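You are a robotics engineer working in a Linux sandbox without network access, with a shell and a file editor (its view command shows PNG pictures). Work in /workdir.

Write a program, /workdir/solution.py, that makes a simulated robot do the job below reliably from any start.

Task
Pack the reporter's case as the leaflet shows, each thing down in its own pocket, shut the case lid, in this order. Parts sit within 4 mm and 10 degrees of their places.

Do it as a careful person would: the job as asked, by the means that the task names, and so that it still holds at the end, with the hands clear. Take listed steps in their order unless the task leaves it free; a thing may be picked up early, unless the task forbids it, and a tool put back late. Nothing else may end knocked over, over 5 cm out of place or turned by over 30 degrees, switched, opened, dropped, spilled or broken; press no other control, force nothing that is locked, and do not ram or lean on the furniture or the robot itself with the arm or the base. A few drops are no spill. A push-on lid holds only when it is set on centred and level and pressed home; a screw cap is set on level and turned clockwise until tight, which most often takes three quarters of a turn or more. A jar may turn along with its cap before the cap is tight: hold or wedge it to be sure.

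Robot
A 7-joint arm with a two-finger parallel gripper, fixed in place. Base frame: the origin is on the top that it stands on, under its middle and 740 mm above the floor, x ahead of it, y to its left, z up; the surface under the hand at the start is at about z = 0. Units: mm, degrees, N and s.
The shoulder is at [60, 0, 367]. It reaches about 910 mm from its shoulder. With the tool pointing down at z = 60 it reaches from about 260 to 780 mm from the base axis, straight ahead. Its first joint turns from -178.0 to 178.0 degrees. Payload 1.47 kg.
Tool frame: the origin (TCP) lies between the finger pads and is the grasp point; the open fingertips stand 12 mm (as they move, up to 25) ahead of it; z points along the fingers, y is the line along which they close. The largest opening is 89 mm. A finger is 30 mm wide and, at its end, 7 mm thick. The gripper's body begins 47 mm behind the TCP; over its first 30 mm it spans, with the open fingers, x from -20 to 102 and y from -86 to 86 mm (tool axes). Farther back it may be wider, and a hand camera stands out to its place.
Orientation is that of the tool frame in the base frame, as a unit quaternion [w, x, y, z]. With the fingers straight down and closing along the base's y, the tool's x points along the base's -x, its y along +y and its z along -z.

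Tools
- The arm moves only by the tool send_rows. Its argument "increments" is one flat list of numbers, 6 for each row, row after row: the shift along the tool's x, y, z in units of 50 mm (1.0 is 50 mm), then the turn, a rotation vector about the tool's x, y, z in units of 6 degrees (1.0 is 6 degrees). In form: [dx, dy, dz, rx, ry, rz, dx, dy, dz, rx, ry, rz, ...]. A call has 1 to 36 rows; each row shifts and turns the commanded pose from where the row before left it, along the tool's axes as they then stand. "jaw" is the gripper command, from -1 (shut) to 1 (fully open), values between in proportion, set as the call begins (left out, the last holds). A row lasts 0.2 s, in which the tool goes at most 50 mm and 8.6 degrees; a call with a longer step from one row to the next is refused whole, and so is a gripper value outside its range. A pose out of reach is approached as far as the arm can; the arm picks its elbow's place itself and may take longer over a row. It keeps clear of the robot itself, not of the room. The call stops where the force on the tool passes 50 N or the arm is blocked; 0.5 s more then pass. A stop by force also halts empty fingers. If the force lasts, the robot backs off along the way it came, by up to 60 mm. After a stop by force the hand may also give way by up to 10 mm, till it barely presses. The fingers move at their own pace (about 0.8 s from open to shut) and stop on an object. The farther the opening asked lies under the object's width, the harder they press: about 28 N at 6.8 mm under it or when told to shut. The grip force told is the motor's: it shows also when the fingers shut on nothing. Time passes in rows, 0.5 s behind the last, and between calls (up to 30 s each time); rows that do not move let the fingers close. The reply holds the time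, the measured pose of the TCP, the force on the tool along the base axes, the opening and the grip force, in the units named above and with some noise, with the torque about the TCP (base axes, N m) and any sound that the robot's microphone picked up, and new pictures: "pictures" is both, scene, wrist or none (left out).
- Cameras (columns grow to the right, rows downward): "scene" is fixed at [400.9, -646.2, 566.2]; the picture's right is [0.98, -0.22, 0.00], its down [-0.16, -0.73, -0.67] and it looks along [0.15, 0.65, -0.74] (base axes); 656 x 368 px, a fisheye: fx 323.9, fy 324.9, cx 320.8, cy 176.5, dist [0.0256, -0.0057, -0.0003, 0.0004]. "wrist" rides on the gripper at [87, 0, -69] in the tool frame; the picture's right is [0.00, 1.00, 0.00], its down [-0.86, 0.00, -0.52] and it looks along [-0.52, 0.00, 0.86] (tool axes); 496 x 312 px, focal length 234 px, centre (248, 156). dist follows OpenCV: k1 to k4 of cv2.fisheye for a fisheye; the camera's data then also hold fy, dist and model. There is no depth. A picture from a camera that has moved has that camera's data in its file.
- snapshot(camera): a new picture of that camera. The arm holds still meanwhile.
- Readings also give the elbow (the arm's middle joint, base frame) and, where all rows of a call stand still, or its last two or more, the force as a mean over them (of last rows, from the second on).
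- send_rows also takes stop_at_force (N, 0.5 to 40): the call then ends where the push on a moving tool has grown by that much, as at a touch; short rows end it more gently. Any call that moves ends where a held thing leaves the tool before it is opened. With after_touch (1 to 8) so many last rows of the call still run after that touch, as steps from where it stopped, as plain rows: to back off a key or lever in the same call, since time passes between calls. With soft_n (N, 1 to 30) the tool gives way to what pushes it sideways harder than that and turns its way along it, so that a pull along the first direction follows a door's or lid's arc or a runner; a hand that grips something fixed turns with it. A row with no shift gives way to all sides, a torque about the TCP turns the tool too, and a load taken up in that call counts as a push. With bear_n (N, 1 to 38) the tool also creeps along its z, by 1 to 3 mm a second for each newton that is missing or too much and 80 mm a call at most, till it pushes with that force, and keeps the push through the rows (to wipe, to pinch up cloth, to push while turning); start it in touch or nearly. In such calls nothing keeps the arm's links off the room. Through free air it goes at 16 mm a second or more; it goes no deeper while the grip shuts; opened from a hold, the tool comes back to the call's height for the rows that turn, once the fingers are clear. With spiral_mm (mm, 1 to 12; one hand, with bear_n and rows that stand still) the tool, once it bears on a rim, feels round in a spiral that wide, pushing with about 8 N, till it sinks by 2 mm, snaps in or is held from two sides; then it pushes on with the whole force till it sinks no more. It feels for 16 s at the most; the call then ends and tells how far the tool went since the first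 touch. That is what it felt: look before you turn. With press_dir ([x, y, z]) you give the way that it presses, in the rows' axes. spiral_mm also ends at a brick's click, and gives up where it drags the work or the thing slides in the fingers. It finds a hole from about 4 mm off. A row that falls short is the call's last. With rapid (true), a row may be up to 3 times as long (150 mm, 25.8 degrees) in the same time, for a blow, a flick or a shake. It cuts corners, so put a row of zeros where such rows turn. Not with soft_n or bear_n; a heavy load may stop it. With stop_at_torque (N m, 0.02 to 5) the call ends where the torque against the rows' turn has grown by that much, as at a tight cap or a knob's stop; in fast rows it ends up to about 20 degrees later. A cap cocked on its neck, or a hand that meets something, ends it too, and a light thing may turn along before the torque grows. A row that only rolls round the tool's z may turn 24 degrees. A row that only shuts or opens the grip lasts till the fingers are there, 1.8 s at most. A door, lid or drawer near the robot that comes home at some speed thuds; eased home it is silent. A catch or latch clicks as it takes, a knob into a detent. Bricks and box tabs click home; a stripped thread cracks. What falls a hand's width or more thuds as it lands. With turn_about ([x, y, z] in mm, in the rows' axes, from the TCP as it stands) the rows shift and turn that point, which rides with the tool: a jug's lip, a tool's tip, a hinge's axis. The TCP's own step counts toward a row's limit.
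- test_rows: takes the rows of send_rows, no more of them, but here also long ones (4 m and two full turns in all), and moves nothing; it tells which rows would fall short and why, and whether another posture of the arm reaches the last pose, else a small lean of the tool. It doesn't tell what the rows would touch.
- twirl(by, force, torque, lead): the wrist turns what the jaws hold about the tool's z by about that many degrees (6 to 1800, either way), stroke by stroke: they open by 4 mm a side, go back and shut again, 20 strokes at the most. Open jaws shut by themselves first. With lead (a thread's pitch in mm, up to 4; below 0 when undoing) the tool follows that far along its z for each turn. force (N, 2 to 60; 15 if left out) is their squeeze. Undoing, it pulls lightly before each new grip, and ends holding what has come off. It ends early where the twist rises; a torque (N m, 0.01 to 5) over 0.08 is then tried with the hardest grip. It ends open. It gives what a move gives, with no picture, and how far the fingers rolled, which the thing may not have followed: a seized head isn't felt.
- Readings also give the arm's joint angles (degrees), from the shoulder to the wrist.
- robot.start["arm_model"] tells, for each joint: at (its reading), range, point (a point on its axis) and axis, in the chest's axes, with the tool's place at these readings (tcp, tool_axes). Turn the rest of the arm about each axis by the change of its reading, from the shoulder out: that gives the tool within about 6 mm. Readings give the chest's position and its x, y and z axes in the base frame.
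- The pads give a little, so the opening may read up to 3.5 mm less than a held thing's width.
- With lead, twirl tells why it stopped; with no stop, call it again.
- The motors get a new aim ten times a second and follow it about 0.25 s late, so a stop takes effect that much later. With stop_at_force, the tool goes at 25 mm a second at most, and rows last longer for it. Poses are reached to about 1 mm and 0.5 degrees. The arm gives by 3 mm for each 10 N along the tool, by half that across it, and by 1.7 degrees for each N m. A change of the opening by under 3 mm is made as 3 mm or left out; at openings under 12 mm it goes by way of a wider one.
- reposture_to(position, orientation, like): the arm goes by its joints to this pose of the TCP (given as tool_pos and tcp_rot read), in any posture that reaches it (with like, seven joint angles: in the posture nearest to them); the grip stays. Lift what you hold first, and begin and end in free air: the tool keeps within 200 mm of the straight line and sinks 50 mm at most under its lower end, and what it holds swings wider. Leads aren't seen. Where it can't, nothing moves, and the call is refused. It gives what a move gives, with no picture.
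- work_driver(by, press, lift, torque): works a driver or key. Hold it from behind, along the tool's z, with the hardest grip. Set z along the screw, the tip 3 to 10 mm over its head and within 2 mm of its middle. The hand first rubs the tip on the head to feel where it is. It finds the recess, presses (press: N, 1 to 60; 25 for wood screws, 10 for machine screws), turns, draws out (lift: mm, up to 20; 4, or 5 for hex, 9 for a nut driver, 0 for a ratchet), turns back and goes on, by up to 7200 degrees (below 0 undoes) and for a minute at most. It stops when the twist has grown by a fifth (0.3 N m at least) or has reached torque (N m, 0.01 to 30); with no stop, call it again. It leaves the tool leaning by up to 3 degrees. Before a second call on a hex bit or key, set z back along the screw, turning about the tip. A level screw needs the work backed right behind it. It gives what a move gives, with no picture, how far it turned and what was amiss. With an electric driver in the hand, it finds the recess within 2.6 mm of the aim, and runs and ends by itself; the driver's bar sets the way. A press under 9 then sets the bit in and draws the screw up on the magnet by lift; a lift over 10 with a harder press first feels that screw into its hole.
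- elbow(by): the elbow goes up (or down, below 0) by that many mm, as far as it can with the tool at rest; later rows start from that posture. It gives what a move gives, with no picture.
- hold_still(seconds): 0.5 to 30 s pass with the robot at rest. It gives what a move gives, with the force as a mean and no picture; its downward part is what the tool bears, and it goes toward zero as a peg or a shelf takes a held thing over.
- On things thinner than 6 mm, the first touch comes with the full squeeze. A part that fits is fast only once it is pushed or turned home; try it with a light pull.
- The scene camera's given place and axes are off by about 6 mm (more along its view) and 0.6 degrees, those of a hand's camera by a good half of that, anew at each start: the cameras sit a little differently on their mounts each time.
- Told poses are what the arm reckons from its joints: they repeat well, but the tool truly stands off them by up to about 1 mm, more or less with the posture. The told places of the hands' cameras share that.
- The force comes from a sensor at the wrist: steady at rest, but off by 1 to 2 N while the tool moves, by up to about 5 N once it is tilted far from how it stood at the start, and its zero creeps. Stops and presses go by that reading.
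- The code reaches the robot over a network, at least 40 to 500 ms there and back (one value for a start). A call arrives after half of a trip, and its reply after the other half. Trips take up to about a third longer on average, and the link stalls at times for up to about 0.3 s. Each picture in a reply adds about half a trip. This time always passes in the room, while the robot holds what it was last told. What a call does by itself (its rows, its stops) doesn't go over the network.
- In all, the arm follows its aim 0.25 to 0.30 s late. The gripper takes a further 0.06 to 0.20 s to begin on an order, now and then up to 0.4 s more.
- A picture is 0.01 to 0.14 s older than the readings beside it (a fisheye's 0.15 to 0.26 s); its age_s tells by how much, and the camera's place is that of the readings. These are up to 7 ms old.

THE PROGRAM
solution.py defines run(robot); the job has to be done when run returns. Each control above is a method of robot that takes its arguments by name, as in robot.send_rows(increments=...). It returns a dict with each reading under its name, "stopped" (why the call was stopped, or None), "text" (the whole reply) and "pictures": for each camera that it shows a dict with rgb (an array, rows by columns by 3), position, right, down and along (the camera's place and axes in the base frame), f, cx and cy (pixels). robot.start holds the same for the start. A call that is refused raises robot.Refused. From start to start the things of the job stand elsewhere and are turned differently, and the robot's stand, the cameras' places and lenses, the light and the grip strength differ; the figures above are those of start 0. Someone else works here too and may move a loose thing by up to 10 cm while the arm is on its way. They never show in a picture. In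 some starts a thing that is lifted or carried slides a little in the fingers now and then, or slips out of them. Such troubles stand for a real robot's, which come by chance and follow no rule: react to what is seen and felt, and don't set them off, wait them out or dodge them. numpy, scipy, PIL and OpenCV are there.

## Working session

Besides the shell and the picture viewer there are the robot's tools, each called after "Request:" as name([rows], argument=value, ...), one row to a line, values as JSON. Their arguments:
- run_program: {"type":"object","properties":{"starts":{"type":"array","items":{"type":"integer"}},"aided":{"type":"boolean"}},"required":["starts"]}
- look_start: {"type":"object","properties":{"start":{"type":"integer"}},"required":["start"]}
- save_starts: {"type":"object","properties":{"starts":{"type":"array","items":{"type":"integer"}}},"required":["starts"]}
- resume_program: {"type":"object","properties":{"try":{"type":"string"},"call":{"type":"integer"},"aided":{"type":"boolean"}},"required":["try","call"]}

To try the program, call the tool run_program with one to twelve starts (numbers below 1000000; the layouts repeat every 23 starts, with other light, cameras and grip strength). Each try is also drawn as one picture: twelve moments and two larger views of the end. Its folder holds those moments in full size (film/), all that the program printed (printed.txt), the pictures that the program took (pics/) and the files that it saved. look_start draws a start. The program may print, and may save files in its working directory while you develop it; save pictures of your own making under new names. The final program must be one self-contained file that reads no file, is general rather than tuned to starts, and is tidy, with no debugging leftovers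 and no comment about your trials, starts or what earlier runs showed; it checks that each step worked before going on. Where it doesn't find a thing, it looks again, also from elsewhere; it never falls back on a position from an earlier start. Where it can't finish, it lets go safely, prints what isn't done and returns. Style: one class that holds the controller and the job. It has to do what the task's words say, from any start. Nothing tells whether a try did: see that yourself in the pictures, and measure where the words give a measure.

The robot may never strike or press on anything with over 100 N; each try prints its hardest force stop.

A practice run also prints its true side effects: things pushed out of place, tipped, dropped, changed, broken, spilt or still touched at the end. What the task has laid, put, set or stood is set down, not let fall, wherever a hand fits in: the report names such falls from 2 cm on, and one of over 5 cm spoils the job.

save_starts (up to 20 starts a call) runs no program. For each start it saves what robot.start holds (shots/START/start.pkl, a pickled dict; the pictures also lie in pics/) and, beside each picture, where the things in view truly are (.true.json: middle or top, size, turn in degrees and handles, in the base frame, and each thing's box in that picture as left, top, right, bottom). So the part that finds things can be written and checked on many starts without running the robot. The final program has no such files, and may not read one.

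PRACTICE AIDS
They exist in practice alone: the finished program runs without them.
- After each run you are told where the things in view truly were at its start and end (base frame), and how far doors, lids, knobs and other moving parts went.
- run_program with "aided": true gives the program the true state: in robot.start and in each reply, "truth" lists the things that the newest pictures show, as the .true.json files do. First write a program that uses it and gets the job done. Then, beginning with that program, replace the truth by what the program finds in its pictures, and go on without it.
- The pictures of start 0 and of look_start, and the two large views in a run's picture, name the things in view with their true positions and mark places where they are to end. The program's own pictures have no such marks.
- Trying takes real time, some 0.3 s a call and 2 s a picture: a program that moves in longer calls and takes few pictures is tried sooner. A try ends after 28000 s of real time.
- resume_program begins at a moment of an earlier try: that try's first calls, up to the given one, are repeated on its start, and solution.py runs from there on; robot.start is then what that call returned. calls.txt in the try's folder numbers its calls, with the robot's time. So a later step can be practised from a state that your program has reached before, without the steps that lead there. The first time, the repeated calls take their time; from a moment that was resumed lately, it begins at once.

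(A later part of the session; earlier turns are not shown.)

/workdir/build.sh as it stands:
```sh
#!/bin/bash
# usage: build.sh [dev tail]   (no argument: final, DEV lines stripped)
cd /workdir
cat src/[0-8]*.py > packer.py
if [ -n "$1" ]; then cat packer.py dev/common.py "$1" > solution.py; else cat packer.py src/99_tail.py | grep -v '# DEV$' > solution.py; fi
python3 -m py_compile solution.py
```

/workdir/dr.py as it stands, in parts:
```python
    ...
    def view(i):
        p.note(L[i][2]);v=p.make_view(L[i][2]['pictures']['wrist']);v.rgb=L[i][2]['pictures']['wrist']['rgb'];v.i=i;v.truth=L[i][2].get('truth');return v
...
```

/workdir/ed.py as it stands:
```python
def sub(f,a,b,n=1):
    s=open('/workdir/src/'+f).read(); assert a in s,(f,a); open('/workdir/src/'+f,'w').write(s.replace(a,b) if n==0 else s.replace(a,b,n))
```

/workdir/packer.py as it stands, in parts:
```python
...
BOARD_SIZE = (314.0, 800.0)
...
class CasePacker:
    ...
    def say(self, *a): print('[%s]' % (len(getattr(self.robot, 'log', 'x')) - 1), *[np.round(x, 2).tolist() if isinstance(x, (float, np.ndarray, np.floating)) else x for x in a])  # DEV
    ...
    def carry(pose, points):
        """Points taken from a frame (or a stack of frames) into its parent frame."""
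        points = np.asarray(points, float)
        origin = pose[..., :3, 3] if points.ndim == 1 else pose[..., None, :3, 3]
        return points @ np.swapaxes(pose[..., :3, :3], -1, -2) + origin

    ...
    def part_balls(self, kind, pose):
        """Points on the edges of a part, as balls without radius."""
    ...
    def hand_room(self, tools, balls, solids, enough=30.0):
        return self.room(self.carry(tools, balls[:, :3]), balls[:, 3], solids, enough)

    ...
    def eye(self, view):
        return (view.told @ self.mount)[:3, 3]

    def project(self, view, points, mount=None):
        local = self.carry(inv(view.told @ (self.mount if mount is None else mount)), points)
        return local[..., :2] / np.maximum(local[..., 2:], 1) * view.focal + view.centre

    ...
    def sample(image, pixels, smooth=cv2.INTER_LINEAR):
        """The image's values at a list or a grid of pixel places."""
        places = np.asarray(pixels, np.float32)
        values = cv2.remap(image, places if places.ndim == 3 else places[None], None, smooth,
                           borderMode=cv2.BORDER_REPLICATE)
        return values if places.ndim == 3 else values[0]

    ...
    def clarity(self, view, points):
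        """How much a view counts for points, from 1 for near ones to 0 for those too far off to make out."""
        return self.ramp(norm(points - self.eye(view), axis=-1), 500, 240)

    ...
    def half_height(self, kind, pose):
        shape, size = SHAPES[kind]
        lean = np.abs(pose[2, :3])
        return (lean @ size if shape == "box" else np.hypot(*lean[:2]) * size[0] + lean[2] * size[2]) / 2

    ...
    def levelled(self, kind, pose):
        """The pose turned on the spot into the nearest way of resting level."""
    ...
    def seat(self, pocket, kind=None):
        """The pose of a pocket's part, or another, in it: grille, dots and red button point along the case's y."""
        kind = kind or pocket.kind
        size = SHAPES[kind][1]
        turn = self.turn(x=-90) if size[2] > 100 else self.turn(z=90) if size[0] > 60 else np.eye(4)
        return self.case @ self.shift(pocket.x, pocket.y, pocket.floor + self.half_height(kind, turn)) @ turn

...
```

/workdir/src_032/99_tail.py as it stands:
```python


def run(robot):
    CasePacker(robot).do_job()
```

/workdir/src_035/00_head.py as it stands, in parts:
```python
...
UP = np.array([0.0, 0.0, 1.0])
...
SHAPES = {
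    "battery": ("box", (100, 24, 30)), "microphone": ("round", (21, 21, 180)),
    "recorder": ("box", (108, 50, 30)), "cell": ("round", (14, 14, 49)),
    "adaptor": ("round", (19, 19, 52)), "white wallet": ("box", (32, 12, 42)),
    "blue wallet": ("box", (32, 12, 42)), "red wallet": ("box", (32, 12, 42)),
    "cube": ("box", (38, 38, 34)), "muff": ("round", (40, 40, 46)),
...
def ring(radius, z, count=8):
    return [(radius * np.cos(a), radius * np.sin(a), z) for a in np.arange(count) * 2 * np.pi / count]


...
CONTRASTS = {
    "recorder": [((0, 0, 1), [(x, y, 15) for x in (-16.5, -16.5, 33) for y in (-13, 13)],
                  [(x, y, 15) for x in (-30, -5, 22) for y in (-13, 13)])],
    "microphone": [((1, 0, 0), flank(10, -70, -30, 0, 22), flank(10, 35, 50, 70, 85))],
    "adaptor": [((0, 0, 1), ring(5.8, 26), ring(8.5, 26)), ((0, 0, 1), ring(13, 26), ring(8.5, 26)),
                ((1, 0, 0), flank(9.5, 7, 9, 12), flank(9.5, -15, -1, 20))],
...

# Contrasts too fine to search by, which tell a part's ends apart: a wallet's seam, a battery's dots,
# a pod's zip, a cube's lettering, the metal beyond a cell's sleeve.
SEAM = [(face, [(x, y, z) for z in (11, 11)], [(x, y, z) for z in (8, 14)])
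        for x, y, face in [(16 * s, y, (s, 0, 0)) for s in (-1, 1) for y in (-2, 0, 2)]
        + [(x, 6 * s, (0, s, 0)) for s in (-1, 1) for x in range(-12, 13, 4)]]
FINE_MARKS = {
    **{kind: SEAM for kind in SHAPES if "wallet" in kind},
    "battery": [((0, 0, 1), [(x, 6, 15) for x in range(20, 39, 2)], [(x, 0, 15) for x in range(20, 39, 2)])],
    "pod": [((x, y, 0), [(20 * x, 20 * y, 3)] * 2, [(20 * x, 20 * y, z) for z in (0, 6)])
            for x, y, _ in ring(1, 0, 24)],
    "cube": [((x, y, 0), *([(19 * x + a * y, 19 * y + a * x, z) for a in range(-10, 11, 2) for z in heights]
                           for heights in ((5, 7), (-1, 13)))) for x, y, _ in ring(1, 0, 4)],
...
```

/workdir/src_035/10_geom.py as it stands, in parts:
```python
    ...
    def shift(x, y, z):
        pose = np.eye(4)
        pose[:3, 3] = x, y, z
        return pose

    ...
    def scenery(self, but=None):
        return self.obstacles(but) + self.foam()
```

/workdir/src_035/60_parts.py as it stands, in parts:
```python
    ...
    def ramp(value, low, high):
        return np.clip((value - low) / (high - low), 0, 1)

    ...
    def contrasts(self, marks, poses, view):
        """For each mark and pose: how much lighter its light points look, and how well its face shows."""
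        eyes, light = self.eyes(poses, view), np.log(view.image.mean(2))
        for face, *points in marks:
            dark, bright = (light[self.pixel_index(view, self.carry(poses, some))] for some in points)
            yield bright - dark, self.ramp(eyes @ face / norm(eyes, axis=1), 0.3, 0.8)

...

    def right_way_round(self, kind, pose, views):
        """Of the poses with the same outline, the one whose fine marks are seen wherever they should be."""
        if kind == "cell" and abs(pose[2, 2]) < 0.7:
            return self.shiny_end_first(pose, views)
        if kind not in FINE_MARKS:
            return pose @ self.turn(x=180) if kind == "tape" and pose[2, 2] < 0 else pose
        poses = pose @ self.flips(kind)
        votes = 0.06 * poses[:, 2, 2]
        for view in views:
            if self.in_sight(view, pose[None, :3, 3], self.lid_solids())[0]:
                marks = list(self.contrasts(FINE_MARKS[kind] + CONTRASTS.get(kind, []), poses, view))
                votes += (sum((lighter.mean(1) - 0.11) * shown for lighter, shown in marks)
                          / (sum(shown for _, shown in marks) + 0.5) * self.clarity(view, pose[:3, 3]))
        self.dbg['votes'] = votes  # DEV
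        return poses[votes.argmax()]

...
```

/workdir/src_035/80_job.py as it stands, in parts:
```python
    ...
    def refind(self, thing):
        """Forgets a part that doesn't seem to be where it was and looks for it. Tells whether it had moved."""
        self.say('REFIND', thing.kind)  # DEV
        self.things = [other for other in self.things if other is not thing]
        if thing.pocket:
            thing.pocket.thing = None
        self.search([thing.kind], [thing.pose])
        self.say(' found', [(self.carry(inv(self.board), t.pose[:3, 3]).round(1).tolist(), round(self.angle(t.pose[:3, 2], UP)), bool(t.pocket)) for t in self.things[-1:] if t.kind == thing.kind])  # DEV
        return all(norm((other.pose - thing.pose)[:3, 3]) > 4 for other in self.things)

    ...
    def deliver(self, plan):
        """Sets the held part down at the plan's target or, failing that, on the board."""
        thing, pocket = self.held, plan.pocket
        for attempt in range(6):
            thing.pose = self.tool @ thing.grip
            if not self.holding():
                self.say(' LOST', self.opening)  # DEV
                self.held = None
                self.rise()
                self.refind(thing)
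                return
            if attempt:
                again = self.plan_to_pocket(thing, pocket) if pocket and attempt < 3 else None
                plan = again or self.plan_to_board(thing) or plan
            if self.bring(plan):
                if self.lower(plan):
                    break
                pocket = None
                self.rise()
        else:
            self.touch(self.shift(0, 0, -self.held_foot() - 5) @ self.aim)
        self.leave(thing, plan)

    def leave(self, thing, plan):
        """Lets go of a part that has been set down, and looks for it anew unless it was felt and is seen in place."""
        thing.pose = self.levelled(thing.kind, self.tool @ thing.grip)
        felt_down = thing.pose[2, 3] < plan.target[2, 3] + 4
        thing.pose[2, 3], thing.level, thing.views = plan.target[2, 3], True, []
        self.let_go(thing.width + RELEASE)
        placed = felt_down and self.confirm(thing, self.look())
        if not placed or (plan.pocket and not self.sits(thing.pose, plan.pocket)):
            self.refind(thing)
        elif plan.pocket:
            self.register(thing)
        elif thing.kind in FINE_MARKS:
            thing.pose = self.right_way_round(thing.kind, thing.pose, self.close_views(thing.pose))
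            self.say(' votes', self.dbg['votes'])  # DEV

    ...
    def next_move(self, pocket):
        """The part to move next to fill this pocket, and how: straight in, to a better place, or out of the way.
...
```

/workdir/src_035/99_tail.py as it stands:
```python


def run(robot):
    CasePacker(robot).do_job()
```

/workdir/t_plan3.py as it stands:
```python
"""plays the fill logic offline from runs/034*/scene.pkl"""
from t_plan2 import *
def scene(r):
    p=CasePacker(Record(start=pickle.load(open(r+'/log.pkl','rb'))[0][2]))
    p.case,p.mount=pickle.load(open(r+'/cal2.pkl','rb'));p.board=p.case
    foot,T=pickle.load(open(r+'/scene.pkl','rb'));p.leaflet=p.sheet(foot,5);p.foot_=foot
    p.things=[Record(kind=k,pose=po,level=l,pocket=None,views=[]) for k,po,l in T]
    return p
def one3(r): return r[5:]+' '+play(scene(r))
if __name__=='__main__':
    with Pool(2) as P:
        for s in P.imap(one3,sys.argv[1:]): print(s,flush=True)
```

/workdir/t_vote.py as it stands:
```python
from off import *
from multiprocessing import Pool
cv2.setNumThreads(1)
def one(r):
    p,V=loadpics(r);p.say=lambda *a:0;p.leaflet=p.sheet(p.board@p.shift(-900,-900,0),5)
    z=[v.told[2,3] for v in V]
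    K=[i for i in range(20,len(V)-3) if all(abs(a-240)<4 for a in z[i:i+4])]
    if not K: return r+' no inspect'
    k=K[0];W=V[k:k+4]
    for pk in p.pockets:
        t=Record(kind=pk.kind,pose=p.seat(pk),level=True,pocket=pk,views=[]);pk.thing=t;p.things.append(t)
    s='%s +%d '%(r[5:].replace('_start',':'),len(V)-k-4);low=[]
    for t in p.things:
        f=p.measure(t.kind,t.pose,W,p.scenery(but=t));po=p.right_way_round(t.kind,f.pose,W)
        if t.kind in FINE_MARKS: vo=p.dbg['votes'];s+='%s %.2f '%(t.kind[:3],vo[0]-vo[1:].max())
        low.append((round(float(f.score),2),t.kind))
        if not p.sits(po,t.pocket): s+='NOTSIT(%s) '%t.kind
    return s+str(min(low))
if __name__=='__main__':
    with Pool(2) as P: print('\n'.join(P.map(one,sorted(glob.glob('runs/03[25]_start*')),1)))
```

```bash
cd /workdir && python - <<'EOF'
from ed import sub
sub('00_head.py','''# Contrasts too fine to search by, which tell a part's ends apart: a wallet's seam, a battery's dots,
# a pod's zip, a cube's lettering, the metal beyond a cell's sleeve.
SEAM = [(face, [(x, y, z) for z in (11, 11)], [(x, y, z) for z in (8, 14)])
        for x, y, face in [(16 * s, y, (s, 0, 0)) for s in (-1, 1) for y in (-2, 0, 2)]
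        + [(x, 6 * s, (0, s, 0)) for s in (-1, 1) for x in range(-12, 13, 4)]]
FINE_MARKS = {
    **{kind: SEAM for kind in SHAPES if "wallet" in kind},
''','''# Marks too fine to search by, which tell a part's ends apart: a wallet's seam and a pod's zip, as (point, face),
# the contrasts of a battery's dots and a cube's lettering, and the metal beyond a cell's sleeve.
WALLET_SEAM = ([((16 * s, y, 10.4), (s, 0, 0)) for s in (-1, 1) for y in (-2, 0, 2)]
               + [((x, 6 * s, 10.4), (0, s, 0)) for s in (-1, 1) for x in range(-12, 13, 4)])
SEAMS = {**{kind: WALLET_SEAM for kind in SHAPES if "wallet" in kind},
         "pod": list(zip(ring(20, 2.7, 24), ring(1, 0, 24)))}
FINE_MARKS = {
''')
sub('00_head.py','''    "pod": [((x, y, 0), [(20 * x, 20 * y, 3)] * 2, [(20 * x, 20 * y, z) for z in (0, 6)])
            for x, y, _ in ring(1, 0, 24)],
''','')
sub('60_parts.py','''    def right_way_round(self, kind, pose, views):
''','''    def mark_votes(self, kind, poses, view):
        """For each pose, how clearly the view shows the part's fine marks. A seam is darker than both its sides."""
        if kind in FINE_MARKS:
            marks = list(self.contrasts(FINE_MARKS[kind] + CONTRASTS.get(kind, []), poses, view))
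            return (sum((lighter.mean(1) - 0.11) * shown for lighter, shown in marks)
                    / (sum(shown for _, shown in marks) + 0.5))
        points, faces = np.swapaxes(SEAMS[kind], 0, 1)
        eyes, light = self.eyes(poses, view), np.log(view.image.mean(2))
        below, seam, above = (self.sample(light, self.project(view, self.carry(poses, points + z * UP)))
                              for z in (-3, 0, 3))
        shown = self.ramp(eyes @ faces.T / norm(eyes, axis=1, keepdims=True), 0.3, 0.8)
        return (np.clip(np.minimum(below, above) - seam, 0, 0.3) * shown).sum(1) / (shown.sum(1) + 0.5)

    def right_way_round(self, kind, pose, views):
''')
sub('60_parts.py','''        if kind not in FINE_MARKS:
''','''        if kind not in FINE_MARKS | SEAMS:
''')
sub('60_parts.py','''                marks = list(self.contrasts(FINE_MARKS[kind] + CONTRASTS.get(kind, []), poses, view))
                votes += (sum((lighter.mean(1) - 0.11) * shown for lighter, shown in marks)
                          / (sum(shown for _, shown in marks) + 0.5) * self.clarity(view, pose[:3, 3]))
''','''                votes += self.mark_votes(kind, poses, view) * self.clarity(view, pose[:3, 3])
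''')
sub('80_job.py','elif thing.kind in FINE_MARKS:','elif thing.kind in FINE_MARKS | SEAMS:')
EOF
sed -i 's/in FINE_MARKS/in FINE_MARKS|SEAMS/g' t_vote.py t_vote0.py; OMP_NUM_THREADS=1 timeout 280 python t_vote.py | cut -c1-90; OMP_NUM_THREADS=1 timeout 290 python t_vote0.py
```

```text
032:46 +0 bat 0.47 whi 0.24 blu 0.16 red 0.19 cub 1.00 pod 0.46 (0.43, 'cell')
032:47 +0 bat 0.58 whi 0.14 blu 0.15 red 0.11 cub 1.29 pod 0.22 (0.34, 'cell')
032:48 +8 bat 0.70 whi 0.21 blu 0.11 red 0.13 cub 1.38 pod 0.33 (0.05, 'cell')
032:49 +0 bat 0.61 whi 0.24 blu 0.16 red 0.15 cub 1.22 pod 0.34 (0.44, 'cell')
032:50 +0 bat 0.38 whi 0.26 blu 0.19 red 0.18 cub 1.11 pod 0.27 (0.4, 'cell')
032:51 +0 bat 0.72 whi 0.18 blu 0.14 red 0.14 cub 1.21 pod 0.29 (0.39, 'cell')
032:52 +0 bat 0.51 whi 0.38 blu 0.23 red 0.24 cub 1.20 pod 0.43 (0.44, 'microphone')
032:53 +0 bat 0.58 whi 0.26 blu 0.22 red 0.22 cub 1.24 pod 0.40 (0.49, 'cell')
032:54 +0 bat 0.56 whi 0.18 blu 0.18 red 0.20 cub 1.18 pod 0.52 (0.44, 'cell')
032:55 +0 bat 0.52 whi 0.23 blu 0.21 red 0.17 cub 1.08 pod 0.16 (0.54, 'cell')
032:56 +0 bat 0.42 whi 0.25 blu 0.15 red 0.15 cub 1.35 pod 0.17 (0.46, 'cell')
032:57 +0 bat 0.46 whi 0.17 blu 0.14 red 0.09 cub 1.11 pod 0.18 (0.38, 'cell')
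035:58 +0 bat 0.67 whi 0.10 blu 0.06 red 0.11 cub 1.35 pod 0.32 (0.37, 'cell')
035:59 +0 bat 0.70 whi 0.32 blu 0.25 red 0.24 cub 1.34 pod 0.24 (0.45, 'cell')
035:60 +9 bat 0.44 whi 0.31 blu 0.24 red 0.18 cub 1.11 pod 0.26 (0.44, 'cell')
035:61 +0 bat 0.53 whi 0.29 blu 0.22 red 0.15 cub 1.22 pod 0.26 (0.43, 'cell')
035:62 +0 bat 0.53 whi 0.22 blu 0.13 red 0.15 cub 1.07 pod 0.37 (0.39, 'cell')
035:63 +0 bat 0.67 whi 0.22 blu 0.24 red 0.29 cub 1.23 pod 0.29 (0.46, 'cell')
035:64 +0 bat 0.76 whi 0.31 blu 0.23 red 0.26 cub 1.35 pod 0.42 (0.52, 'cell')
035:65 +0 bat 0.55 whi 0.20 blu 0.16 red 0.12 cub 1.16 pod 0.23 (0.36, 'cell')
035:66 +0 bat 0.49 whi 0.15 blu 0.11 red 0.07 cub 1.22 pod 0.30 (0.36, 'cell')
035:67 +0 bat 0.70 whi 0.24 blu 0.21 red 0.24 cub 1.16 pod 0.42 (0.49, 'cell')
035:68 +0 bat 0.58 whi 0.15 blu 0.15 red 0.12 cub 0.92 pod 0.19 (0.44, 'cell')
035:71 +0 bat 0.88 whi 0.19 blu 0.08 red 0.12 cub 1.35 pod 0.47 (0.42, 'cell')
46 (12) bat 0.49 red 0.12 blu 0.12 whi 0.21 pod 0.34 
47 (12) bat 0.56 red 0.14 blu 0.15 whi 0.20 pod 0.39 
48 (12) bat 0.57 red 0.15 blu 0.20 whi 0.18 pod 0.27 
49 (12) bat 0.32 red 0.15 blu 0.17 whi 0.37 pod 0.12 
50 (12) bat 0.26 red 0.17 blu 0.21 whi 0.20 pod 0.47 cub 1.44 
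51 (12) bat 0.93 red 0.19 blu 0.14 whi 0.15 pod 0.27 cub 1.68 
52 (12) bat 0.41 red 0.26 blu 0.15 pod 0.47 
53 (12) bat 0.39 red 0.21 blu 0.14 whi 0.31 pod 0.32 
54 (12) bat 0.55 red 0.21 blu 0.20 whi 0.26 pod 0.33 
55 (12) bat 0.32 red 0.28 whi 0.28 pod 0.36 cub 0.65? 
56 (12) bat 0.46 red 0.20 blu 0.13 whi 0.22 pod 0.15 cub 1.36 
57 (12) bat 0.25 red 0.16 blu 0.09 whi 0.19 pod 0.28 
58 (12) bat 0.65 red 0.08 blu 0.16 whi 0.19 pod 0.13 cub 1.54 
59 (12) bat 0.50 red 0.26 blu 0.17 whi 0.48 pod 0.48 cub 1.77 
60 (12) bat 0.42 red 0.24 blu 0.21 whi 0.24 pod 0.41 cub 1.94 
   close: bat 0.32 whi 0.35 blu 0.20 red 0.20 cub 2.01 pod 0.44
61 (12) bat 0.81 red 0.15 blu 0.23 whi 0.24 pod 0.45 cub 1.42 
62 (12) bat 0.41 red 0.19 blu 0.17 pod 0.41 
63 (12) bat 0.89 red 0.20 blu 0.17 whi 0.32 pod 0.52 cub 1.26 
64 (12) bat 0.59 blu 0.29 whi 0.46 pod 0.13 
65 (12) bat 0.77 red 0.19 blu 0.18 whi 0.22 pod 0.30 
66 (12) bat 0.79 blu 0.13 whi 0.19 pod 0.27 
67 (12) bat 0.41 red 0.14 blu 0.29 whi 0.27 pod 0.36 
68 (12) bat 0.76 red 0.06 blu 0.21 whi 0.16 pod 0.24 
71 (12) bat 0.67 red 0.14 blu 0.15 whi 0.18 pod 0.61 
```

```bash
cd /workdir && python - <<'EOF'
from ed import sub
sub('80_job.py','''        self.say('REFIND', thing.kind)  # DEV
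''','''        self.say('REFIND', thing.kind)  # DEV
        print(f"Looking again for the {thing.kind}.")
''')
sub('80_job.py','''                self.say(' LOST', self.opening)  # DEV
''','''                self.say(' LOST', self.opening)  # DEV
                print(f"The {thing.kind} has slipped out of the fingers.")
''')
EOF
grep -n "def ground" -A8 src/10_geom.py | cut -d- -f2-; grep -n "def fixtures" -A14 src/10_geom.py | cut -d- -f2-
cat > t_mov.py <<'EOF'
from t_plan3 import *
cv2.setNumThreads(1)
RS=sorted(glob.glob('runs/034_start*'))
def onem(seed):
    g=np.random.default_rng(seed);r=RS[seed%len(RS)];p=scene(r);n=g.integers(17)
    for pk in p.pockets[:n]:
        c=[t for t in p.things if t.kind==pk.kind and not t.pocket]
        if c: t=c[0];t.pose=p.seat(pk);t.pocket,pk.thing=pk,t
    pk=p.pockets[n];c=[t for t in p.things if t.kind==pk.kind and not t.pocket]
    if not c: return None
    t=c[-1];p.things=[q for q in p.things if q is t or q.kind!=t.kind or q.pocket];balls=p.part_balls(t.kind,np.eye(4))
    for _ in range(200):
        a=g.uniform(0,6.283);d=g.uniform(40,100);po=p.shift(d*np.cos(a),d*np.sin(a),0)@p.levelled(t.kind,t.pose)
        B=p.carry(inv(p.board)@po,balls[:,:3]);on=(np.abs(B[:,:2])<np.divide(BOARD_SIZE,2)).all(1)
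        if 0<on.mean()<.7 or B[:,0].max()>200: continue
        po[2,3]=p.half_height(t.kind,po)+10*on.any()
        if p.hand_room(po[None],balls,p.scenery(but=t))[0]>5: break
    else: return None
    t.pose=po;s='';t0=time.time();where=p.carry(inv(p.board),po[:3,3]).round()
    for _ in range(5):
        q,pl=p.next_move(pk)
        if not pl: s+='NONE';break
        s+='P' if pl.pocket else 'b' if q is t else 'o';q.pose=pl.target
        if pl.pocket: break
    return '%d %s %s %s up%.0f %s %ds'%(seed,r[14:],t.kind,where,po[2,2],s,time.time()-t0)
if __name__=='__main__':
    with Pool(2) as P:
        for s in P.imap_unordered(onem,range(int(sys.argv[1]),int(sys.argv[2]))):
            if s: print(s,flush=True)
EOF
OMP_NUM_THREADS=1 timeout 560 python t_mov.py 0 400 > v/mov.txt; wc -l v/mov.txt; grep -v " P " v/mov.txt
```

```text
122:    def ground(self):
        return [self.solid(self.shift(0, 0, -500), (4000, 4000, 1000)),
                self.solid(self.board, BOARD_SIZE + (2 * BOARD_TOP,))]

    def obstacles(self, but=None):
        others = [thing for thing in self.things if thing is not but and thing is not self.held]
        return self.fixtures() + [self.body(thing.kind, thing.pose) for thing in others]

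    def scenery(self, but=None):
110:    def fixtures(self):
        """The lid, the leaflet (till found, all it may take up), the shirt, the robot's stand and mast, the racks."""
        foremost = self.board @ self.shift(LEAFLET_AREA[1], np.mean(LEAFLET_AREA[2:]), 0)
        solids = [self.leaflet or self.sheet(foremost, 90),
                  self.solid(self.board @ self.shift(-205, 600, 30), (210, 240, 60)),
                  self.solid(self.board @ self.shift(-205, 610, 70), (170, 170, 140), "round"),
                  self.solid(self.shift(-3, 45, 51), (286, 346, 102)),
                  self.solid(self.shift(-102, 174, 450), (60, 60, 700), "round"),
                  self.solid(self.shift(*self.shoulder[:2], 250), (140, 140, 320), "round")]
        solids += [self.solid(self.board @ self.shift(*at), size) for at, size in CRADLE]
        return solids + self.racks() + self.lid_solids()

    def ground(self):
        return [self.solid(self.shift(0, 0, -500), (4000, 4000, 1000)),
                self.solid(self.board, BOARD_SIZE + (2 * BOARD_TOP,))]
397 v/mov.txt
30 22 microphone [ -21. -341.   21.] up-0 bP 2s
42 22 microphone [  -6. -354.   21.] up-0 bP 2s
46 7 adaptor [ 50. 460.  10.] up-0 bP 3s
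37 10 recorder [  88. -270.   25.] up1 bP 23s
57 54 microphone [  15. -303.   21.] up-0 bP 3s
58 7 adaptor [ 23. 521.  10.] up-0 bP 3s
56 48 cell [-189. -287.    7.] up0 bbP 28s
84 0 blue wallet [-83. 354.  26.] up-0 bP 4s
106 7 adaptor [ 46. 445.  10.] up-0 bP 3s
125 19 adaptor [ -8. 478.  10.] up-0 bP 3s
116 48 cell [-221. -256.    7.] up0 bbP 33s
127 3 adaptor [-172.  163.   26.] up1 bP 13s
137 19 adaptor [ 73. 484.  10.] up-0 bP 3s
140 48 white wallet [-148.   82.   31.] up1 NONE 2s
176 48 cell [-131. -132.   17.] up0 NONE 1s
178 7 adaptor [ 38. 445.  10.] up-0 bP 3s
175 3 red wallet [-86. 176.  31.] up1 bP 13s
204 0 red wallet [123. 479.  16.] up-0 bP 3s
207 14 microphone [ -10. -351.   21.] up-0 bP 2s
228 0 blue wallet [-31. 422.  16.] up-0 bP 2s
232 17 blue wallet [-176.  195.   21.] up1 bP 13s
242 12 red wallet [-145.  382.   31.] up1 bP 10s
268 17 blue wallet [-188.  174.   21.] up1 NONE 2s
274 7 adaptor [  9. 500.  10.] up-0 bP 3s
277 10 microphone [   8. -324.   21.] up-0 bP 2s
281 19 adaptor [ 45. 379.  20.] up-0 bP 2s
298 7 adaptor [-30. 505.  10.] up-0 bP 2s
284 48 cell [-191. -264.    7.] up0 bbP 29s
310 7 recorder [  12. -443.   15.] up1 bP 32s
320 48 cell [-249. -172.    7.] up0 bbP 37s
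344 48 cell [-127. -126.   17.] up0 NONE 1s
346 7 adaptor [ 44. 472.  10.] up-0 bP 3s
363 14 microphone [ -15. -354.   21.] up-0 bP 2s
347 9 blue wallet [-191.  438.    6.] up-0 bbP 47s
378 22 blue wallet [-207.  219.   21.] up1 NONE 2s
```

```bash
cd /workdir && ./build.sh && cp solution.py final_036.py && rm -rf src_036 && cp -r src src_036 && awk 'length>120' solution.py | wc -l; grep -n "say\|dbg\|DEV\|open(\|pickle" solution.py; grep -n "print(" solution.py; python -c "import solution"
```

```text
0
1668:        print(f"Looking again for the {thing.kind}.")
1843:                print(f"The {thing.kind} has slipped out of the fingers.")
1975:            print("Giving up:", reason)
1981:        print(f"Not done: {undone}; not packed: {empty or 'nothing'}." if undone else "The case is packed and shut.")
```

Request:
run_program(starts=[1010,1037,69,70,72,73,74,75,76,77,78,79])

```text
start 1010: the program ran to its end; ended at 676 s after 337 calls; force stops 0; side effects: none; picture: runs/039_start1010/film.png
truly, at the start (base frame, mm): field recorder middle [514.0, -612.0, 25.0], turned -73.0 degrees; interview microphone middle [329.0, -520.0, 26.0], turned 90.0 degrees; teal battery pack middle [405.0, -525.0, 25.0], turned 90.0 degrees; green spare cell middle [239.0, -435.0, 35.0], turned 17.0 degrees; green spare cell middle [366.0, -568.0, 35.0], turned 132.0 degrees; green spare cell middle [448.0, -428.0, 35.0], turned -46.0 degrees; green spare cell middle [415.0, -413.0, 35.0], turned -45.0 degrees; barrel adaptor middle [301.0, -1.0, 36.0], turned 135.0 degrees; barrel adaptor middle [534.0, 199.0, 10.0], turned 180.0 degrees; barrel adaptor middle [387.0, 33.0, 36.0], turned 114.0 degrees; red card wallet middle [307.0, 53.0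, 31.0], turned -7.0 degrees; blue card wallet middle [489.0, -26.0, 31.0], turned -33.0 degrees; white card wallet middle [405.0, -46.0, 31.0], turned 89.0 degrees; gaffer tape roll middle [378.0, 147.0, 23.0], turned 179.0 degrees; purple earphone pod middle [451.0, 116.0, 23.0], turned -65.0 degrees; yellow wind muff middle [318.0, 143.0, 33.0], turned -163.0 degrees
truly, at the end (base frame, mm): case lid middle [393.0, -235.0, 74.0], turned to -0.0 degrees (shut 0.0, open 105.0); orange reporter case middle [408.0, -235.0, 30.0], turned 90.0 degrees; grey parts board middle [385.0, -235.0, 14.0], turned 90.0 degrees
truly, parts that move: case lid turns from 0 (shut) to 105 (open) degrees: -0 at the start, -0 to -0 on the way, -0 at the end
The case is packed and shut.

start 1037: the program ran to its end; ended at 728 s after 358 calls; force stops 0; side effects: none; picture: runs/039_start1037/film.png
truly, at the start (base frame, mm): field recorder middle [712.0, 495.0, 25.0], turned 174.0 degrees; interview microphone middle [620.0, 329.0, 26.0], turned 180.0 degrees; teal battery pack middle [551.0, 429.0, 25.0], turned -37.0 degrees; green spare cell middle [519.0, 185.0, 7.0], turned -1.0 degrees; green spare cell middle [555.0, 364.0, 35.0], turned 116.0 degrees; green spare cell middle [670.0, 214.0, 25.0], turned -101.0 degrees; green spare cell middle [609.0, 289.0, 35.0], turned -135.0 degrees; barrel adaptor middle [-41.0, 441.0, 36.0], turned -116.0 degrees; barrel adaptor middle [21.0, 302.0, 36.0], turned 42.0 degrees; barrel adaptor middle [91.0, 302.0, 36.0], turned 127.0 degrees; red card wallet middle [147.0, 348.0, 31.0], turned -89.0 degrees; blue card wallet middle [-63.0, 515.0, 31.0], turned -92.0 degrees; white card wallet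 middle [158.0, 266.0, 31.0], turned -105.0 degrees; gaffer tape roll middle [109.0, 405.0, 23.0], turned 48.0 degrees; purple earphone pod middle [-52.0, 351.0, 23.0], turned -8.0 degrees; yellow wind muff middle [27.0, 434.0, 33.0], turned 99.0 degrees
truly, at the end (base frame, mm): case lid middle [335.0, 393.0, 74.0], turned to -0.0 degrees (shut 0.0, open 105.0); orange reporter case middle [335.0, 408.0, 30.0], turned 180.0 degrees; grey parts board middle [335.0, 385.0, 14.0], turned 180.0 degrees
truly, parts that move: case lid turns from 0 (shut) to 105 (open) degrees: -0 at the start, -0 to -0 on the way, -0 at the end
The case is packed and shut.

start 69: the program ran to its end; ended at 1636 s after 679 calls; force stops 0; side effects: rk muff on the floor; picture: runs/039_start69/film.png
truly, at the start (base frame, mm): field recorder middle [500.0, -604.0, 25.0], turned -82.0 degrees; interview microphone middle [329.0, -520.0, 26.0], turned 90.0 degrees; teal battery pack middle [392.0, -456.0, 25.0], turned -68.0 degrees; green spare cell middle [216.0, -454.0, 25.0], turned -16.0 degrees; green spare cell middle [216.0, -598.0, 25.0], turned -127.0 degrees; green spare cell middle [294.0, -565.0, 35.0], turned 32.0 degrees; green spare cell middle [390.0, -573.0, 35.0], turned 99.0 degrees; barrel adaptor middle [384.0, -29.0, 36.0], turned -97.0 degrees; barrel adaptor middle [434.0, 85.0, 36.0], turned 35.0 degrees; barrel adaptor middle [265.0, 95.0, 40.0], turned 90.0 degrees; red card wallet middle [502.0, 205.0, 16.0], turned 175.0 degrees; blue card wallet middle [310.0, 199.0, 16.0], turned -4.0 degrees; white card wallet middle [454.0, 147.0, 31.0], turned -179.0 degrees; gaffer tape roll middle [521.0, 110.0, 23.0], turned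 -52.0 degrees; purple earphone pod middle [400.0, 160.0, 23.0], turned -86.0 degrees; yellow wind muff middle [532.0, 25.0, 33.0], turned -62.0 degrees
truly, at the end (base frame, mm): field recorder middle [444.0, -322.0, 49.0], turned 90.0 degrees; interview microphone middle [330.0, -287.0, 45.0], turned 90.0 degrees; teal battery pack middle [382.0, -322.0, 49.0], turned 90.0 degrees; green spare cell middle [459.0, -237.0, 43.0], turned -46.0 degrees; green spare cell middle [430.0, -238.0, 43.0], turned 53.0 degrees; green spare cell middle [399.0, -238.0, 43.0], turned -158.0 degrees; green spare cell middle [370.0, -239.0, 43.0], turned -30.0 degrees; barrel adaptor middle [413.0, -199.0, 44.0], turned -67.0 degrees; barrel adaptor middle [375.0, -200.0, 44.0], turned -65.0 degrees; barrel adaptor middle [454.0, -200.0, 44.0], turned 40.0 degrees; red card wallet middle [377.0, -162.0, 45.0], turned -90.0 degrees; blue card wallet middle [417.0, -161.0, 45.0], turned 90.0 degrees; white card wallet middle [458.0, -162.0, 45.0], turned 90.0 degrees; gaffer tape roll middle [328.0, -167.0, 50.0], turned 178.0 degrees; purple earphone pod middle [328.0, -111.0, 50.0], turned -137.0 degrees; news cube middle [451.0, -111.0, 49.0], turned -90.0 degrees
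The muff has slipped out of the fingers.
Looking again for the muff.
Not done: the lid is not shut; not packed: muff.

start 70: the program ran to its end; ended at 896 s after 389 calls; force stops 0; side effects: none; picture: runs/039_start70/film.png
truly, at the start (base frame, mm): field recorder middle [517.0, -592.0, 25.0], turned 19.0 degrees; interview microphone middle [329.0, -520.0, 26.0], turned 90.0 degrees; teal battery pack middle [377.0, -457.0, 25.0], turned 84.0 degrees; green spare cell middle [298.0, -454.0, 35.0], turned -90.0 degrees; green spare cell middle [387.0, -545.0, 35.0], turned 166.0 degrees; green spare cell middle [214.0, -486.0, 25.0], turned 131.0 degrees; green spare cell middle [444.0, -476.0, 35.0], turned -78.0 degrees; barrel adaptor middle [300.0, 84.0, 36.0], turned 49.0 degrees; barrel adaptor middle [290.0, 210.0, 9.0], turned 177.0 degrees; barrel adaptor middle [472.0, 61.0, 36.0], turned 94.0 degrees; red card wallet middle [340.0, 45.0, 35.0], turned 90.0 degrees; blue card wallet middle [366.0, 150.0, 31.0], turned -173.0 degrees; white card wallet middle [408.0, 61.0, 31.0], turned -80.0 degrees; gaffer tape roll middle [396.0, 6.0, 23.0], turned -169.0 degrees; purple earphone pod middle [540.0, 77.0, 23.0], turned 20.0 degrees; yellow wind muff middle [495.0, 5.0, 33.0], turned 90.0 degrees
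truly, at the end (base frame, mm): case lid middle [393.0, -235.0, 74.0], turned to -0.0 degrees (shut 0.0, open 105.0); orange reporter case middle [408.0, -235.0, 30.0], turned 90.0 degrees; grey parts board middle [385.0, -235.0, 14.0], turned 90.0 degrees
truly, parts that move: case lid turns from 0 (shut) to 105 (open) degrees: -0 at the start, -0 to -0 on the way, -0 at the end
Looking again for the cube.
The case is packed and shut.

start 72: the program ran to its end; ended at 1177 s after 552 calls; force stops 0; side effects: none; picture: runs/039_start72/film.png
truly, at the start (base frame, mm): field recorder middle [530.0, -560.0, 25.0], turned -180.0 degrees; interview microphone middle [329.0, -520.0, 26.0], turned 90.0 degrees; teal battery pack middle [405.0, -525.0, 25.0], turned 90.0 degrees; green spare cell middle [195.0, -613.0, 7.0], turned 92.0 degrees; green spare cell middle [370.0, -438.0, 35.0], turned -38.0 degrees; green spare cell middle [257.0, -406.0, 35.0], turned 30.0 degrees; green spare cell middle [229.0, -535.0, 35.0], turned 152.0 degrees; barrel adaptor middle [357.0, 133.0, 36.0], turned 71.0 degrees; barrel adaptor middle [297.0, -22.0, 36.0], turned -37.0 degrees; barrel adaptor middle [447.0, 74.0, 36.0], turned 127.0 degrees; red card wallet middle [343.0, -51.0, 31.0], turned 48.0 degrees; blue card wallet middle [481.0, -45.0, 31.0], turned 23.0 degrees; white card wallet middle [298.0, 101.0, 31.0], turned 142.0 degrees; gaffer tape roll middle [399.0, 14.0, 23.0], turned 20.0 degrees; purple earphone pod middle [534.0, 173.0, 20.0], turned 151.0 degrees; yellow wind muff middle [533.0, -6.0, 33.0], turned -95.0 degrees
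truly, at the end (base frame, mm): case lid middle [393.0, -235.0, 74.0], turned to -0.0 degrees (shut 0.0, open 105.0); orange reporter case middle [408.0, -235.0, 30.0], turned 90.0 degrees; grey parts board middle [385.0, -235.0, 14.0], turned 90.0 degrees
truly, parts that move: case lid turns from 0 (shut) to 105 (open) degrees: -0 at the start, -0 to -0 on the way, -0 at the end
The microphone has slipped out of the fingers.
Looking again for the microphone.
The cell has slipped out of the fingers.
Looking again for the cell.
Looking again for the cell.
The cell has slipped out of the fingers.
Looking again for the cell.
The pod has slipped out of the fingers.
Looking again for the pod.
The case is packed and shut.

start 73: the program ran to its end; ended at 887 s after 405 calls; force stops 0; side effects: none; picture: runs/039_start73/film.png
truly, at the start (base frame, mm): field recorder middle [803.0, -87.0, 25.0], turned 150.0 degrees; interview microphone middle [602.0, -133.0, 26.0], turned 135.0 degrees; teal battery pack middle [658.0, 2.0, 25.0], turned -30.0 degrees; green spare cell middle [447.0, -120.0, 35.0], turned 114.0 degrees; green spare cell middle [484.0, -203.0, 7.0], turned -47.0 degrees; green spare cell middle [600.0, -38.0, 35.0], turned 24.0 degrees; green spare cell middle [567.0, -263.0, 25.0], turned -14.0 degrees; barrel adaptor middle [153.0, 433.0, 9.0], turned 44.0 degrees; barrel adaptor middle [147.0, 337.0, 36.0], turned 122.0 degrees; red card wallet middle [291.0, 348.0, 31.0], turned -128.0 degrees; blue card wallet middle [227.0, 401.0, 31.0], turned -70.0 degrees; white card wallet middle [376.0, 381.0, 31.0], turned -133.0 degrees; gaffer tape roll middle [250.0, 496.0, 20.0], turned -94.0 degrees; purple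 earphone pod middle [248.0, 315.0, 23.0], turned -96.0 degrees; yellow wind muff middle [325.0, 286.0, 33.0], turned -21.0 degrees; news cube middle [310.0, 424.0, 27.0], turned 121.0 degrees
truly, at the end (base frame, mm): case lid middle [444.0, 112.0, 74.0], turned to -0.0 degrees (shut 0.0, open 105.0); orange reporter case middle [455.0, 123.0, 30.0], turned 135.0 degrees; grey parts board middle [439.0, 106.0, 14.0], turned 135.0 degrees
truly, parts that move: case lid turns from 0 (shut) to 105 (open) degrees: -0 at the start, -0 to -0 on the way, -0 at the end
Looking again for the battery.
The case is packed and shut.

start 74: the program ran to its end; ended at 973 s after 444 calls; force stops 0; side effects: none; picture: runs/039_start74/film.png
truly, at the start (base frame, mm): field recorder middle [644.0, 506.0, 25.0], turned 54.0 degrees; interview microphone middle [620.0, 329.0, 26.0], turned -180.0 degrees; teal battery pack middle [542.0, 442.0, 25.0], turned -76.0 degrees; green spare cell middle [630.0, 367.0, 35.0], turned 158.0 degrees; green spare cell middle [607.0, 293.0, 35.0], turned 45.0 degrees; green spare cell middle [703.0, 383.0, 35.0], turned 166.0 degrees; barrel adaptor middle [129.0, 424.0, 36.0], turned -38.0 degrees; barrel adaptor middle [154.0, 523.0, 36.0], turned -14.0 degrees; barrel adaptor middle [87.0, 299.0, 36.0], turned 74.0 degrees; red card wallet middle [-43.0, 382.0, 31.0], turned -103.0 degrees; blue card wallet middle [71.0, 383.0, 31.0], turned 90.0 degrees; white card wallet middle [94.0, 462.0, 31.0], turned -80.0 degrees; gaffer tape roll middle [-54.0, 302.0, 23.0], turned -160.0 degrees; purple earphone pod middle [15.0, 420.0, 23.0], turned -180.0 degrees; yellow wind muff middle [80.0, 538.0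, 33.0], turned -115.0 degrees; news cube middle [-80.0, 521.0, 23.0], turned 62.0 degrees
truly, at the end (base frame, mm): case lid middle [335.0, 393.0, 74.0], turned to -0.0 degrees (shut 0.0, open 105.0); orange reporter case middle [335.0, 408.0, 30.0], turned 180.0 degrees; grey parts board middle [335.0, 385.0, 14.0], turned 180.0 degrees
truly, parts that move: case lid turns from 0 (shut) to 105 (open) degrees: -0 at the start, -0 to -0 on the way, -0 at the end
Looking again for the microphone.
The red wallet has slipped out of the fingers.
Looking again for the red wallet.
The case is packed and shut.

start 75: the program ran to its end; ended at 818 s after 399 calls; force stops 0; side effects: none; picture: runs/039_start75/film.png
truly, at the start (base frame, mm): field recorder middle [499.0, -595.0, 25.0], turned -15.0 degrees; interview microphone middle [329.0, -520.0, 26.0], turned 90.0 degrees; teal battery pack middle [416.0, -478.0, 25.0], turned 104.0 degrees; green spare cell middle [217.0, -404.0, 25.0], turned 64.0 degrees; green spare cell middle [190.0, -529.0, 7.0], turned -89.0 degrees; green spare cell middle [233.0, -492.0, 35.0], turned -55.0 degrees; green spare cell middle [467.0, -447.0, 35.0], turned 22.0 degrees; barrel adaptor middle [308.0, 195.0, 10.0], turned 180.0 degrees; barrel adaptor middle [265.0, 45.0, 40.0], turned 90.0 degrees; barrel adaptor middle [301.0, -1.0, 36.0], turned 124.0 degrees; red card wallet middle [386.0, 163.0, 31.0], turned 149.0 degrees; blue card wallet middle [272.0, -50.0, 31.0], turned -63.0 degrees; white card wallet middle [503.0, 207.0, 6.0], turned -87.0 degrees; gaffer tape roll middle [410.0, 15.0, 23.0], turned 33.0 degrees; purple earphone pod middle [387.0, 90.0, 23.0], turned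 36.0 degrees; yellow wind muff middle [541.0, 4.0, 33.0], turned 1.0 degrees
truly, at the end (base frame, mm): case lid middle [393.0, -235.0, 74.0], turned to -0.0 degrees (shut 0.0, open 105.0); orange reporter case middle [408.0, -235.0, 30.0], turned 90.0 degrees; grey parts board middle [385.0, -235.0, 14.0], turned 90.0 degrees
truly, parts that move: case lid turns from 0 (shut) to 105 (open) degrees: -0 at the start, -0 to -0 on the way, -0 at the end
The case is packed and shut.

start 76: the program ran to its end; ended at 736 s after 360 calls; force stops 0; side effects: none; picture: runs/039_start76/film.png
truly, at the start (base frame, mm): field recorder middle [419.0, -627.0, 25.0], turned 4.0 degrees; interview microphone middle [329.0, -520.0, 26.0], turned 90.0 degrees; teal battery pack middle [461.0, -525.0, 25.0], turned -39.0 degrees; green spare cell middle [366.0, -555.0, 35.0], turned -160.0 degrees; green spare cell middle [364.0, -487.0, 35.0], turned 22.0 degrees; barrel adaptor middle [280.0, -50.0, 36.0], turned 5.0 degrees; barrel adaptor middle [385.0, 197.0, 10.0], turned -2.0 degrees; barrel adaptor middle [269.0, 160.0, 36.0], turned 149.0 degrees; red card wallet middle [304.0, 109.0, 31.0], turned -4.0 degrees; blue card wallet middle [485.0, 153.0, 31.0], turned -97.0 degrees; white card wallet middle [406.0, 48.0, 31.0], turned -94.0 degrees; gaffer tape roll middle [400.0, -6.0, 23.0], turned -145.0 degrees; purple earphone pod middle [426.0, 141.0, 23.0], turned -150.0 degrees; yellow wind muff middle [486.0, 25.0, 33.0], turned -45.0 degrees; news cube middle [558.0, 102.0, 23.0], turned -170.0 degrees; case lid middle [241.0, -235.0, 142.0], turned to 105.0 degrees (shut 0.0, open 105.0)
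truly, at the end (base frame, mm): case lid middle [393.0, -235.0, 74.0], turned to -0.0 degrees (shut 0.0, open 105.0); orange reporter case middle [408.0, -235.0, 30.0], turned 90.0 degrees; grey parts board middle [385.0, -235.0, 14.0], turned 90.0 degrees
truly, parts that move: case lid turns from 0 (shut) to 105 (open) degrees: 105 at the start, -0 to 105 on the way, -0 at the end
Looking again for the recorder.
The case is packed and shut.

start 77: the program ran to its end; ended at 731 s after 350 calls; force stops 0; side effects: none; picture: runs/039_start77/film.png
truly, at the start (base frame, mm): field recorder middle [586.0, -518.0, 25.0], turned 89.0 degrees; interview microphone middle [379.0, -570.0, 26.0], turned 90.0 degrees; teal battery pack middle [487.0, -621.0, 25.0], turned -130.0 degrees; green spare cell middle [345.0, -642.0, 35.0], turned -10.0 degrees; green spare cell middle [323.0, -468.0, 35.0], turned -113.0 degrees; green spare cell middle [422.0, -496.0, 35.0], turned 159.0 degrees; green spare cell middle [415.0, -572.0, 35.0], turned 107.0 degrees; barrel adaptor middle [492.0, 109.0, 36.0], turned 15.0 degrees; barrel adaptor middle [354.0, -56.0, 36.0], turned -35.0 degrees; barrel adaptor middle [313.0, 81.0, 36.0], turned -88.0 degrees; red card wallet middle [543.0, -105.0, 31.0], turned -79.0 degrees; blue card wallet middle [452.0, 53.0, 31.0], turned 114.0 degrees; white card wallet middle [357.0, 95.0, 31.0], turned 48.0 degrees; gaffer tape roll middle [470.0, -65.0, 23.0], turned 90.0 degrees; purple earphone pod middle [457.0, 1.0, 23.0], turned -176.0 degrees; yellow wind muff middle [571.0, -49.0, 33.0], turned 31.0 degrees
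truly, at the end (base frame, mm): case lid middle [443.0, -285.0, 74.0], turned to -0.0 degrees (shut 0.0, open 105.0); orange reporter case middle [458.0, -285.0, 30.0], turned 90.0 degrees; grey parts board middle [435.0, -285.0, 14.0], turned 90.0 degrees
truly, parts that move: case lid turns from 0 (shut) to 105 (open) degrees: -0 at the start, -0 to -0 on the way, -0 at the end
The case is packed and shut.

start 78: the program ran to its end; ended at 909 s after 425 calls; force stops 0; side effects: none; picture: runs/039_start78/film.png
truly, at the start (base frame, mm): field recorder middle [779.0, 0.0, 25.0], turned -110.0 degrees; interview microphone middle [636.0, -100.0, 26.0], turned 135.0 degrees; teal battery pack middle [693.0, -49.0, 25.0], turned 135.0 degrees; green spare cell middle [574.0, -198.0, 25.0], turned -10.0 degrees; green spare cell middle [663.0, 46.0, 35.0], turned 143.0 degrees; green spare cell middle [465.0, -120.0, 7.0], turned 136.0 degrees; green spare cell middle [624.0, -232.0, 35.0], turned 140.0 degrees; barrel adaptor middle [283.0, 224.0, 36.0], turned -91.0 degrees; barrel adaptor middle [374.0, 453.0, 36.0], turned -48.0 degrees; barrel adaptor middle [303.0, 346.0, 36.0], turned 38.0 degrees; red card wallet middle [191.0, 407.0, 31.0], turned -158.0 degrees; blue card wallet middle [95.0, 368.0, 6.0], turned -133.0 degrees; white card wallet middle [280.0, 504.0, 31.0], turned -169.0 degrees; gaffer tape roll middle [449.0, 402.0, 20.0], turned 139.0 degrees; purple earphone pod middle [257.0, 434.0, 23.0], turned 75.0 degrees; yellow wind muff middle [358.0, 393.0, 33.0], turned -156.0 degrees
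truly, at the end (base frame, mm): case lid middle [479.0, 147.0, 74.0], turned to -0.0 degrees (shut 0.0, open 105.0); orange reporter case middle [490.0, 158.0, 30.0], turned 135.0 degrees; grey parts board middle [474.0, 142.0, 14.0], turned 135.0 degrees
truly, parts that move: case lid turns from 0 (shut) to 105 (open) degrees: -0 at the start, -0 to -0 on the way, -0 at the end
Looking again for the blue wallet.
The case is packed and shut.

start 79: the program ran to its end; ended at 739 s after 344 calls; force stops 0; side effects: none; picture: runs/039_start79/film.png
truly, at the start (base frame, mm): field recorder middle [821.0, -21.0, 25.0], turned 91.0 degrees; interview microphone middle [706.0, -171.0, 26.0], turned 135.0 degrees; teal battery pack middle [764.0, -120.0, 25.0], turned 135.0 degrees; green spare cell middle [689.0, -199.0, 35.0], turned -46.0 degrees; green spare cell middle [707.0, -115.0, 35.0], turned 116.0 degrees; green spare cell middle [580.0, -175.0, 35.0], turned 44.0 degrees; green spare cell middle [772.0, -182.0, 35.0], turned 142.0 degrees; barrel adaptor middle [346.0, 417.0, 36.0], turned -53.0 degrees; barrel adaptor middle [407.0, 363.0, 36.0], turned 25.0 degrees; barrel adaptor middle [388.0, 295.0, 36.0], turned -5.0 degrees; red card wallet middle [315.0, 237.0, 35.0], turned 135.0 degrees; blue card wallet middle [340.0, 144.0, 31.0], turned 152.0 degrees; white card wallet middle [253.0, 325.0, 31.0], turned 119.0 degrees; gaffer tape roll middle [406.0, 208.0, 23.0], turned 49.0 degrees; purple earphone pod middle [525.0, 335.0, 19.0], turned 15.0 degrees; yellow wind muff middle [327.0, 334.0, 33.0], turned -140.0 degrees
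truly, at the end (base frame, mm): case lid middle [550.0, 76.0, 74.0], turned to -0.0 degrees (shut 0.0, open 105.0); orange reporter case middle [561.0, 87.0, 30.0], turned 135.0 degrees; grey parts board middle [545.0, 71.0, 14.0], turned 135.0 degrees
truly, parts that move: case lid turns from 0 (shut) to 105 (open) degrees: -0 at the start, -0 to -0 on the way, -0 at the end
The case is packed and shut.
```

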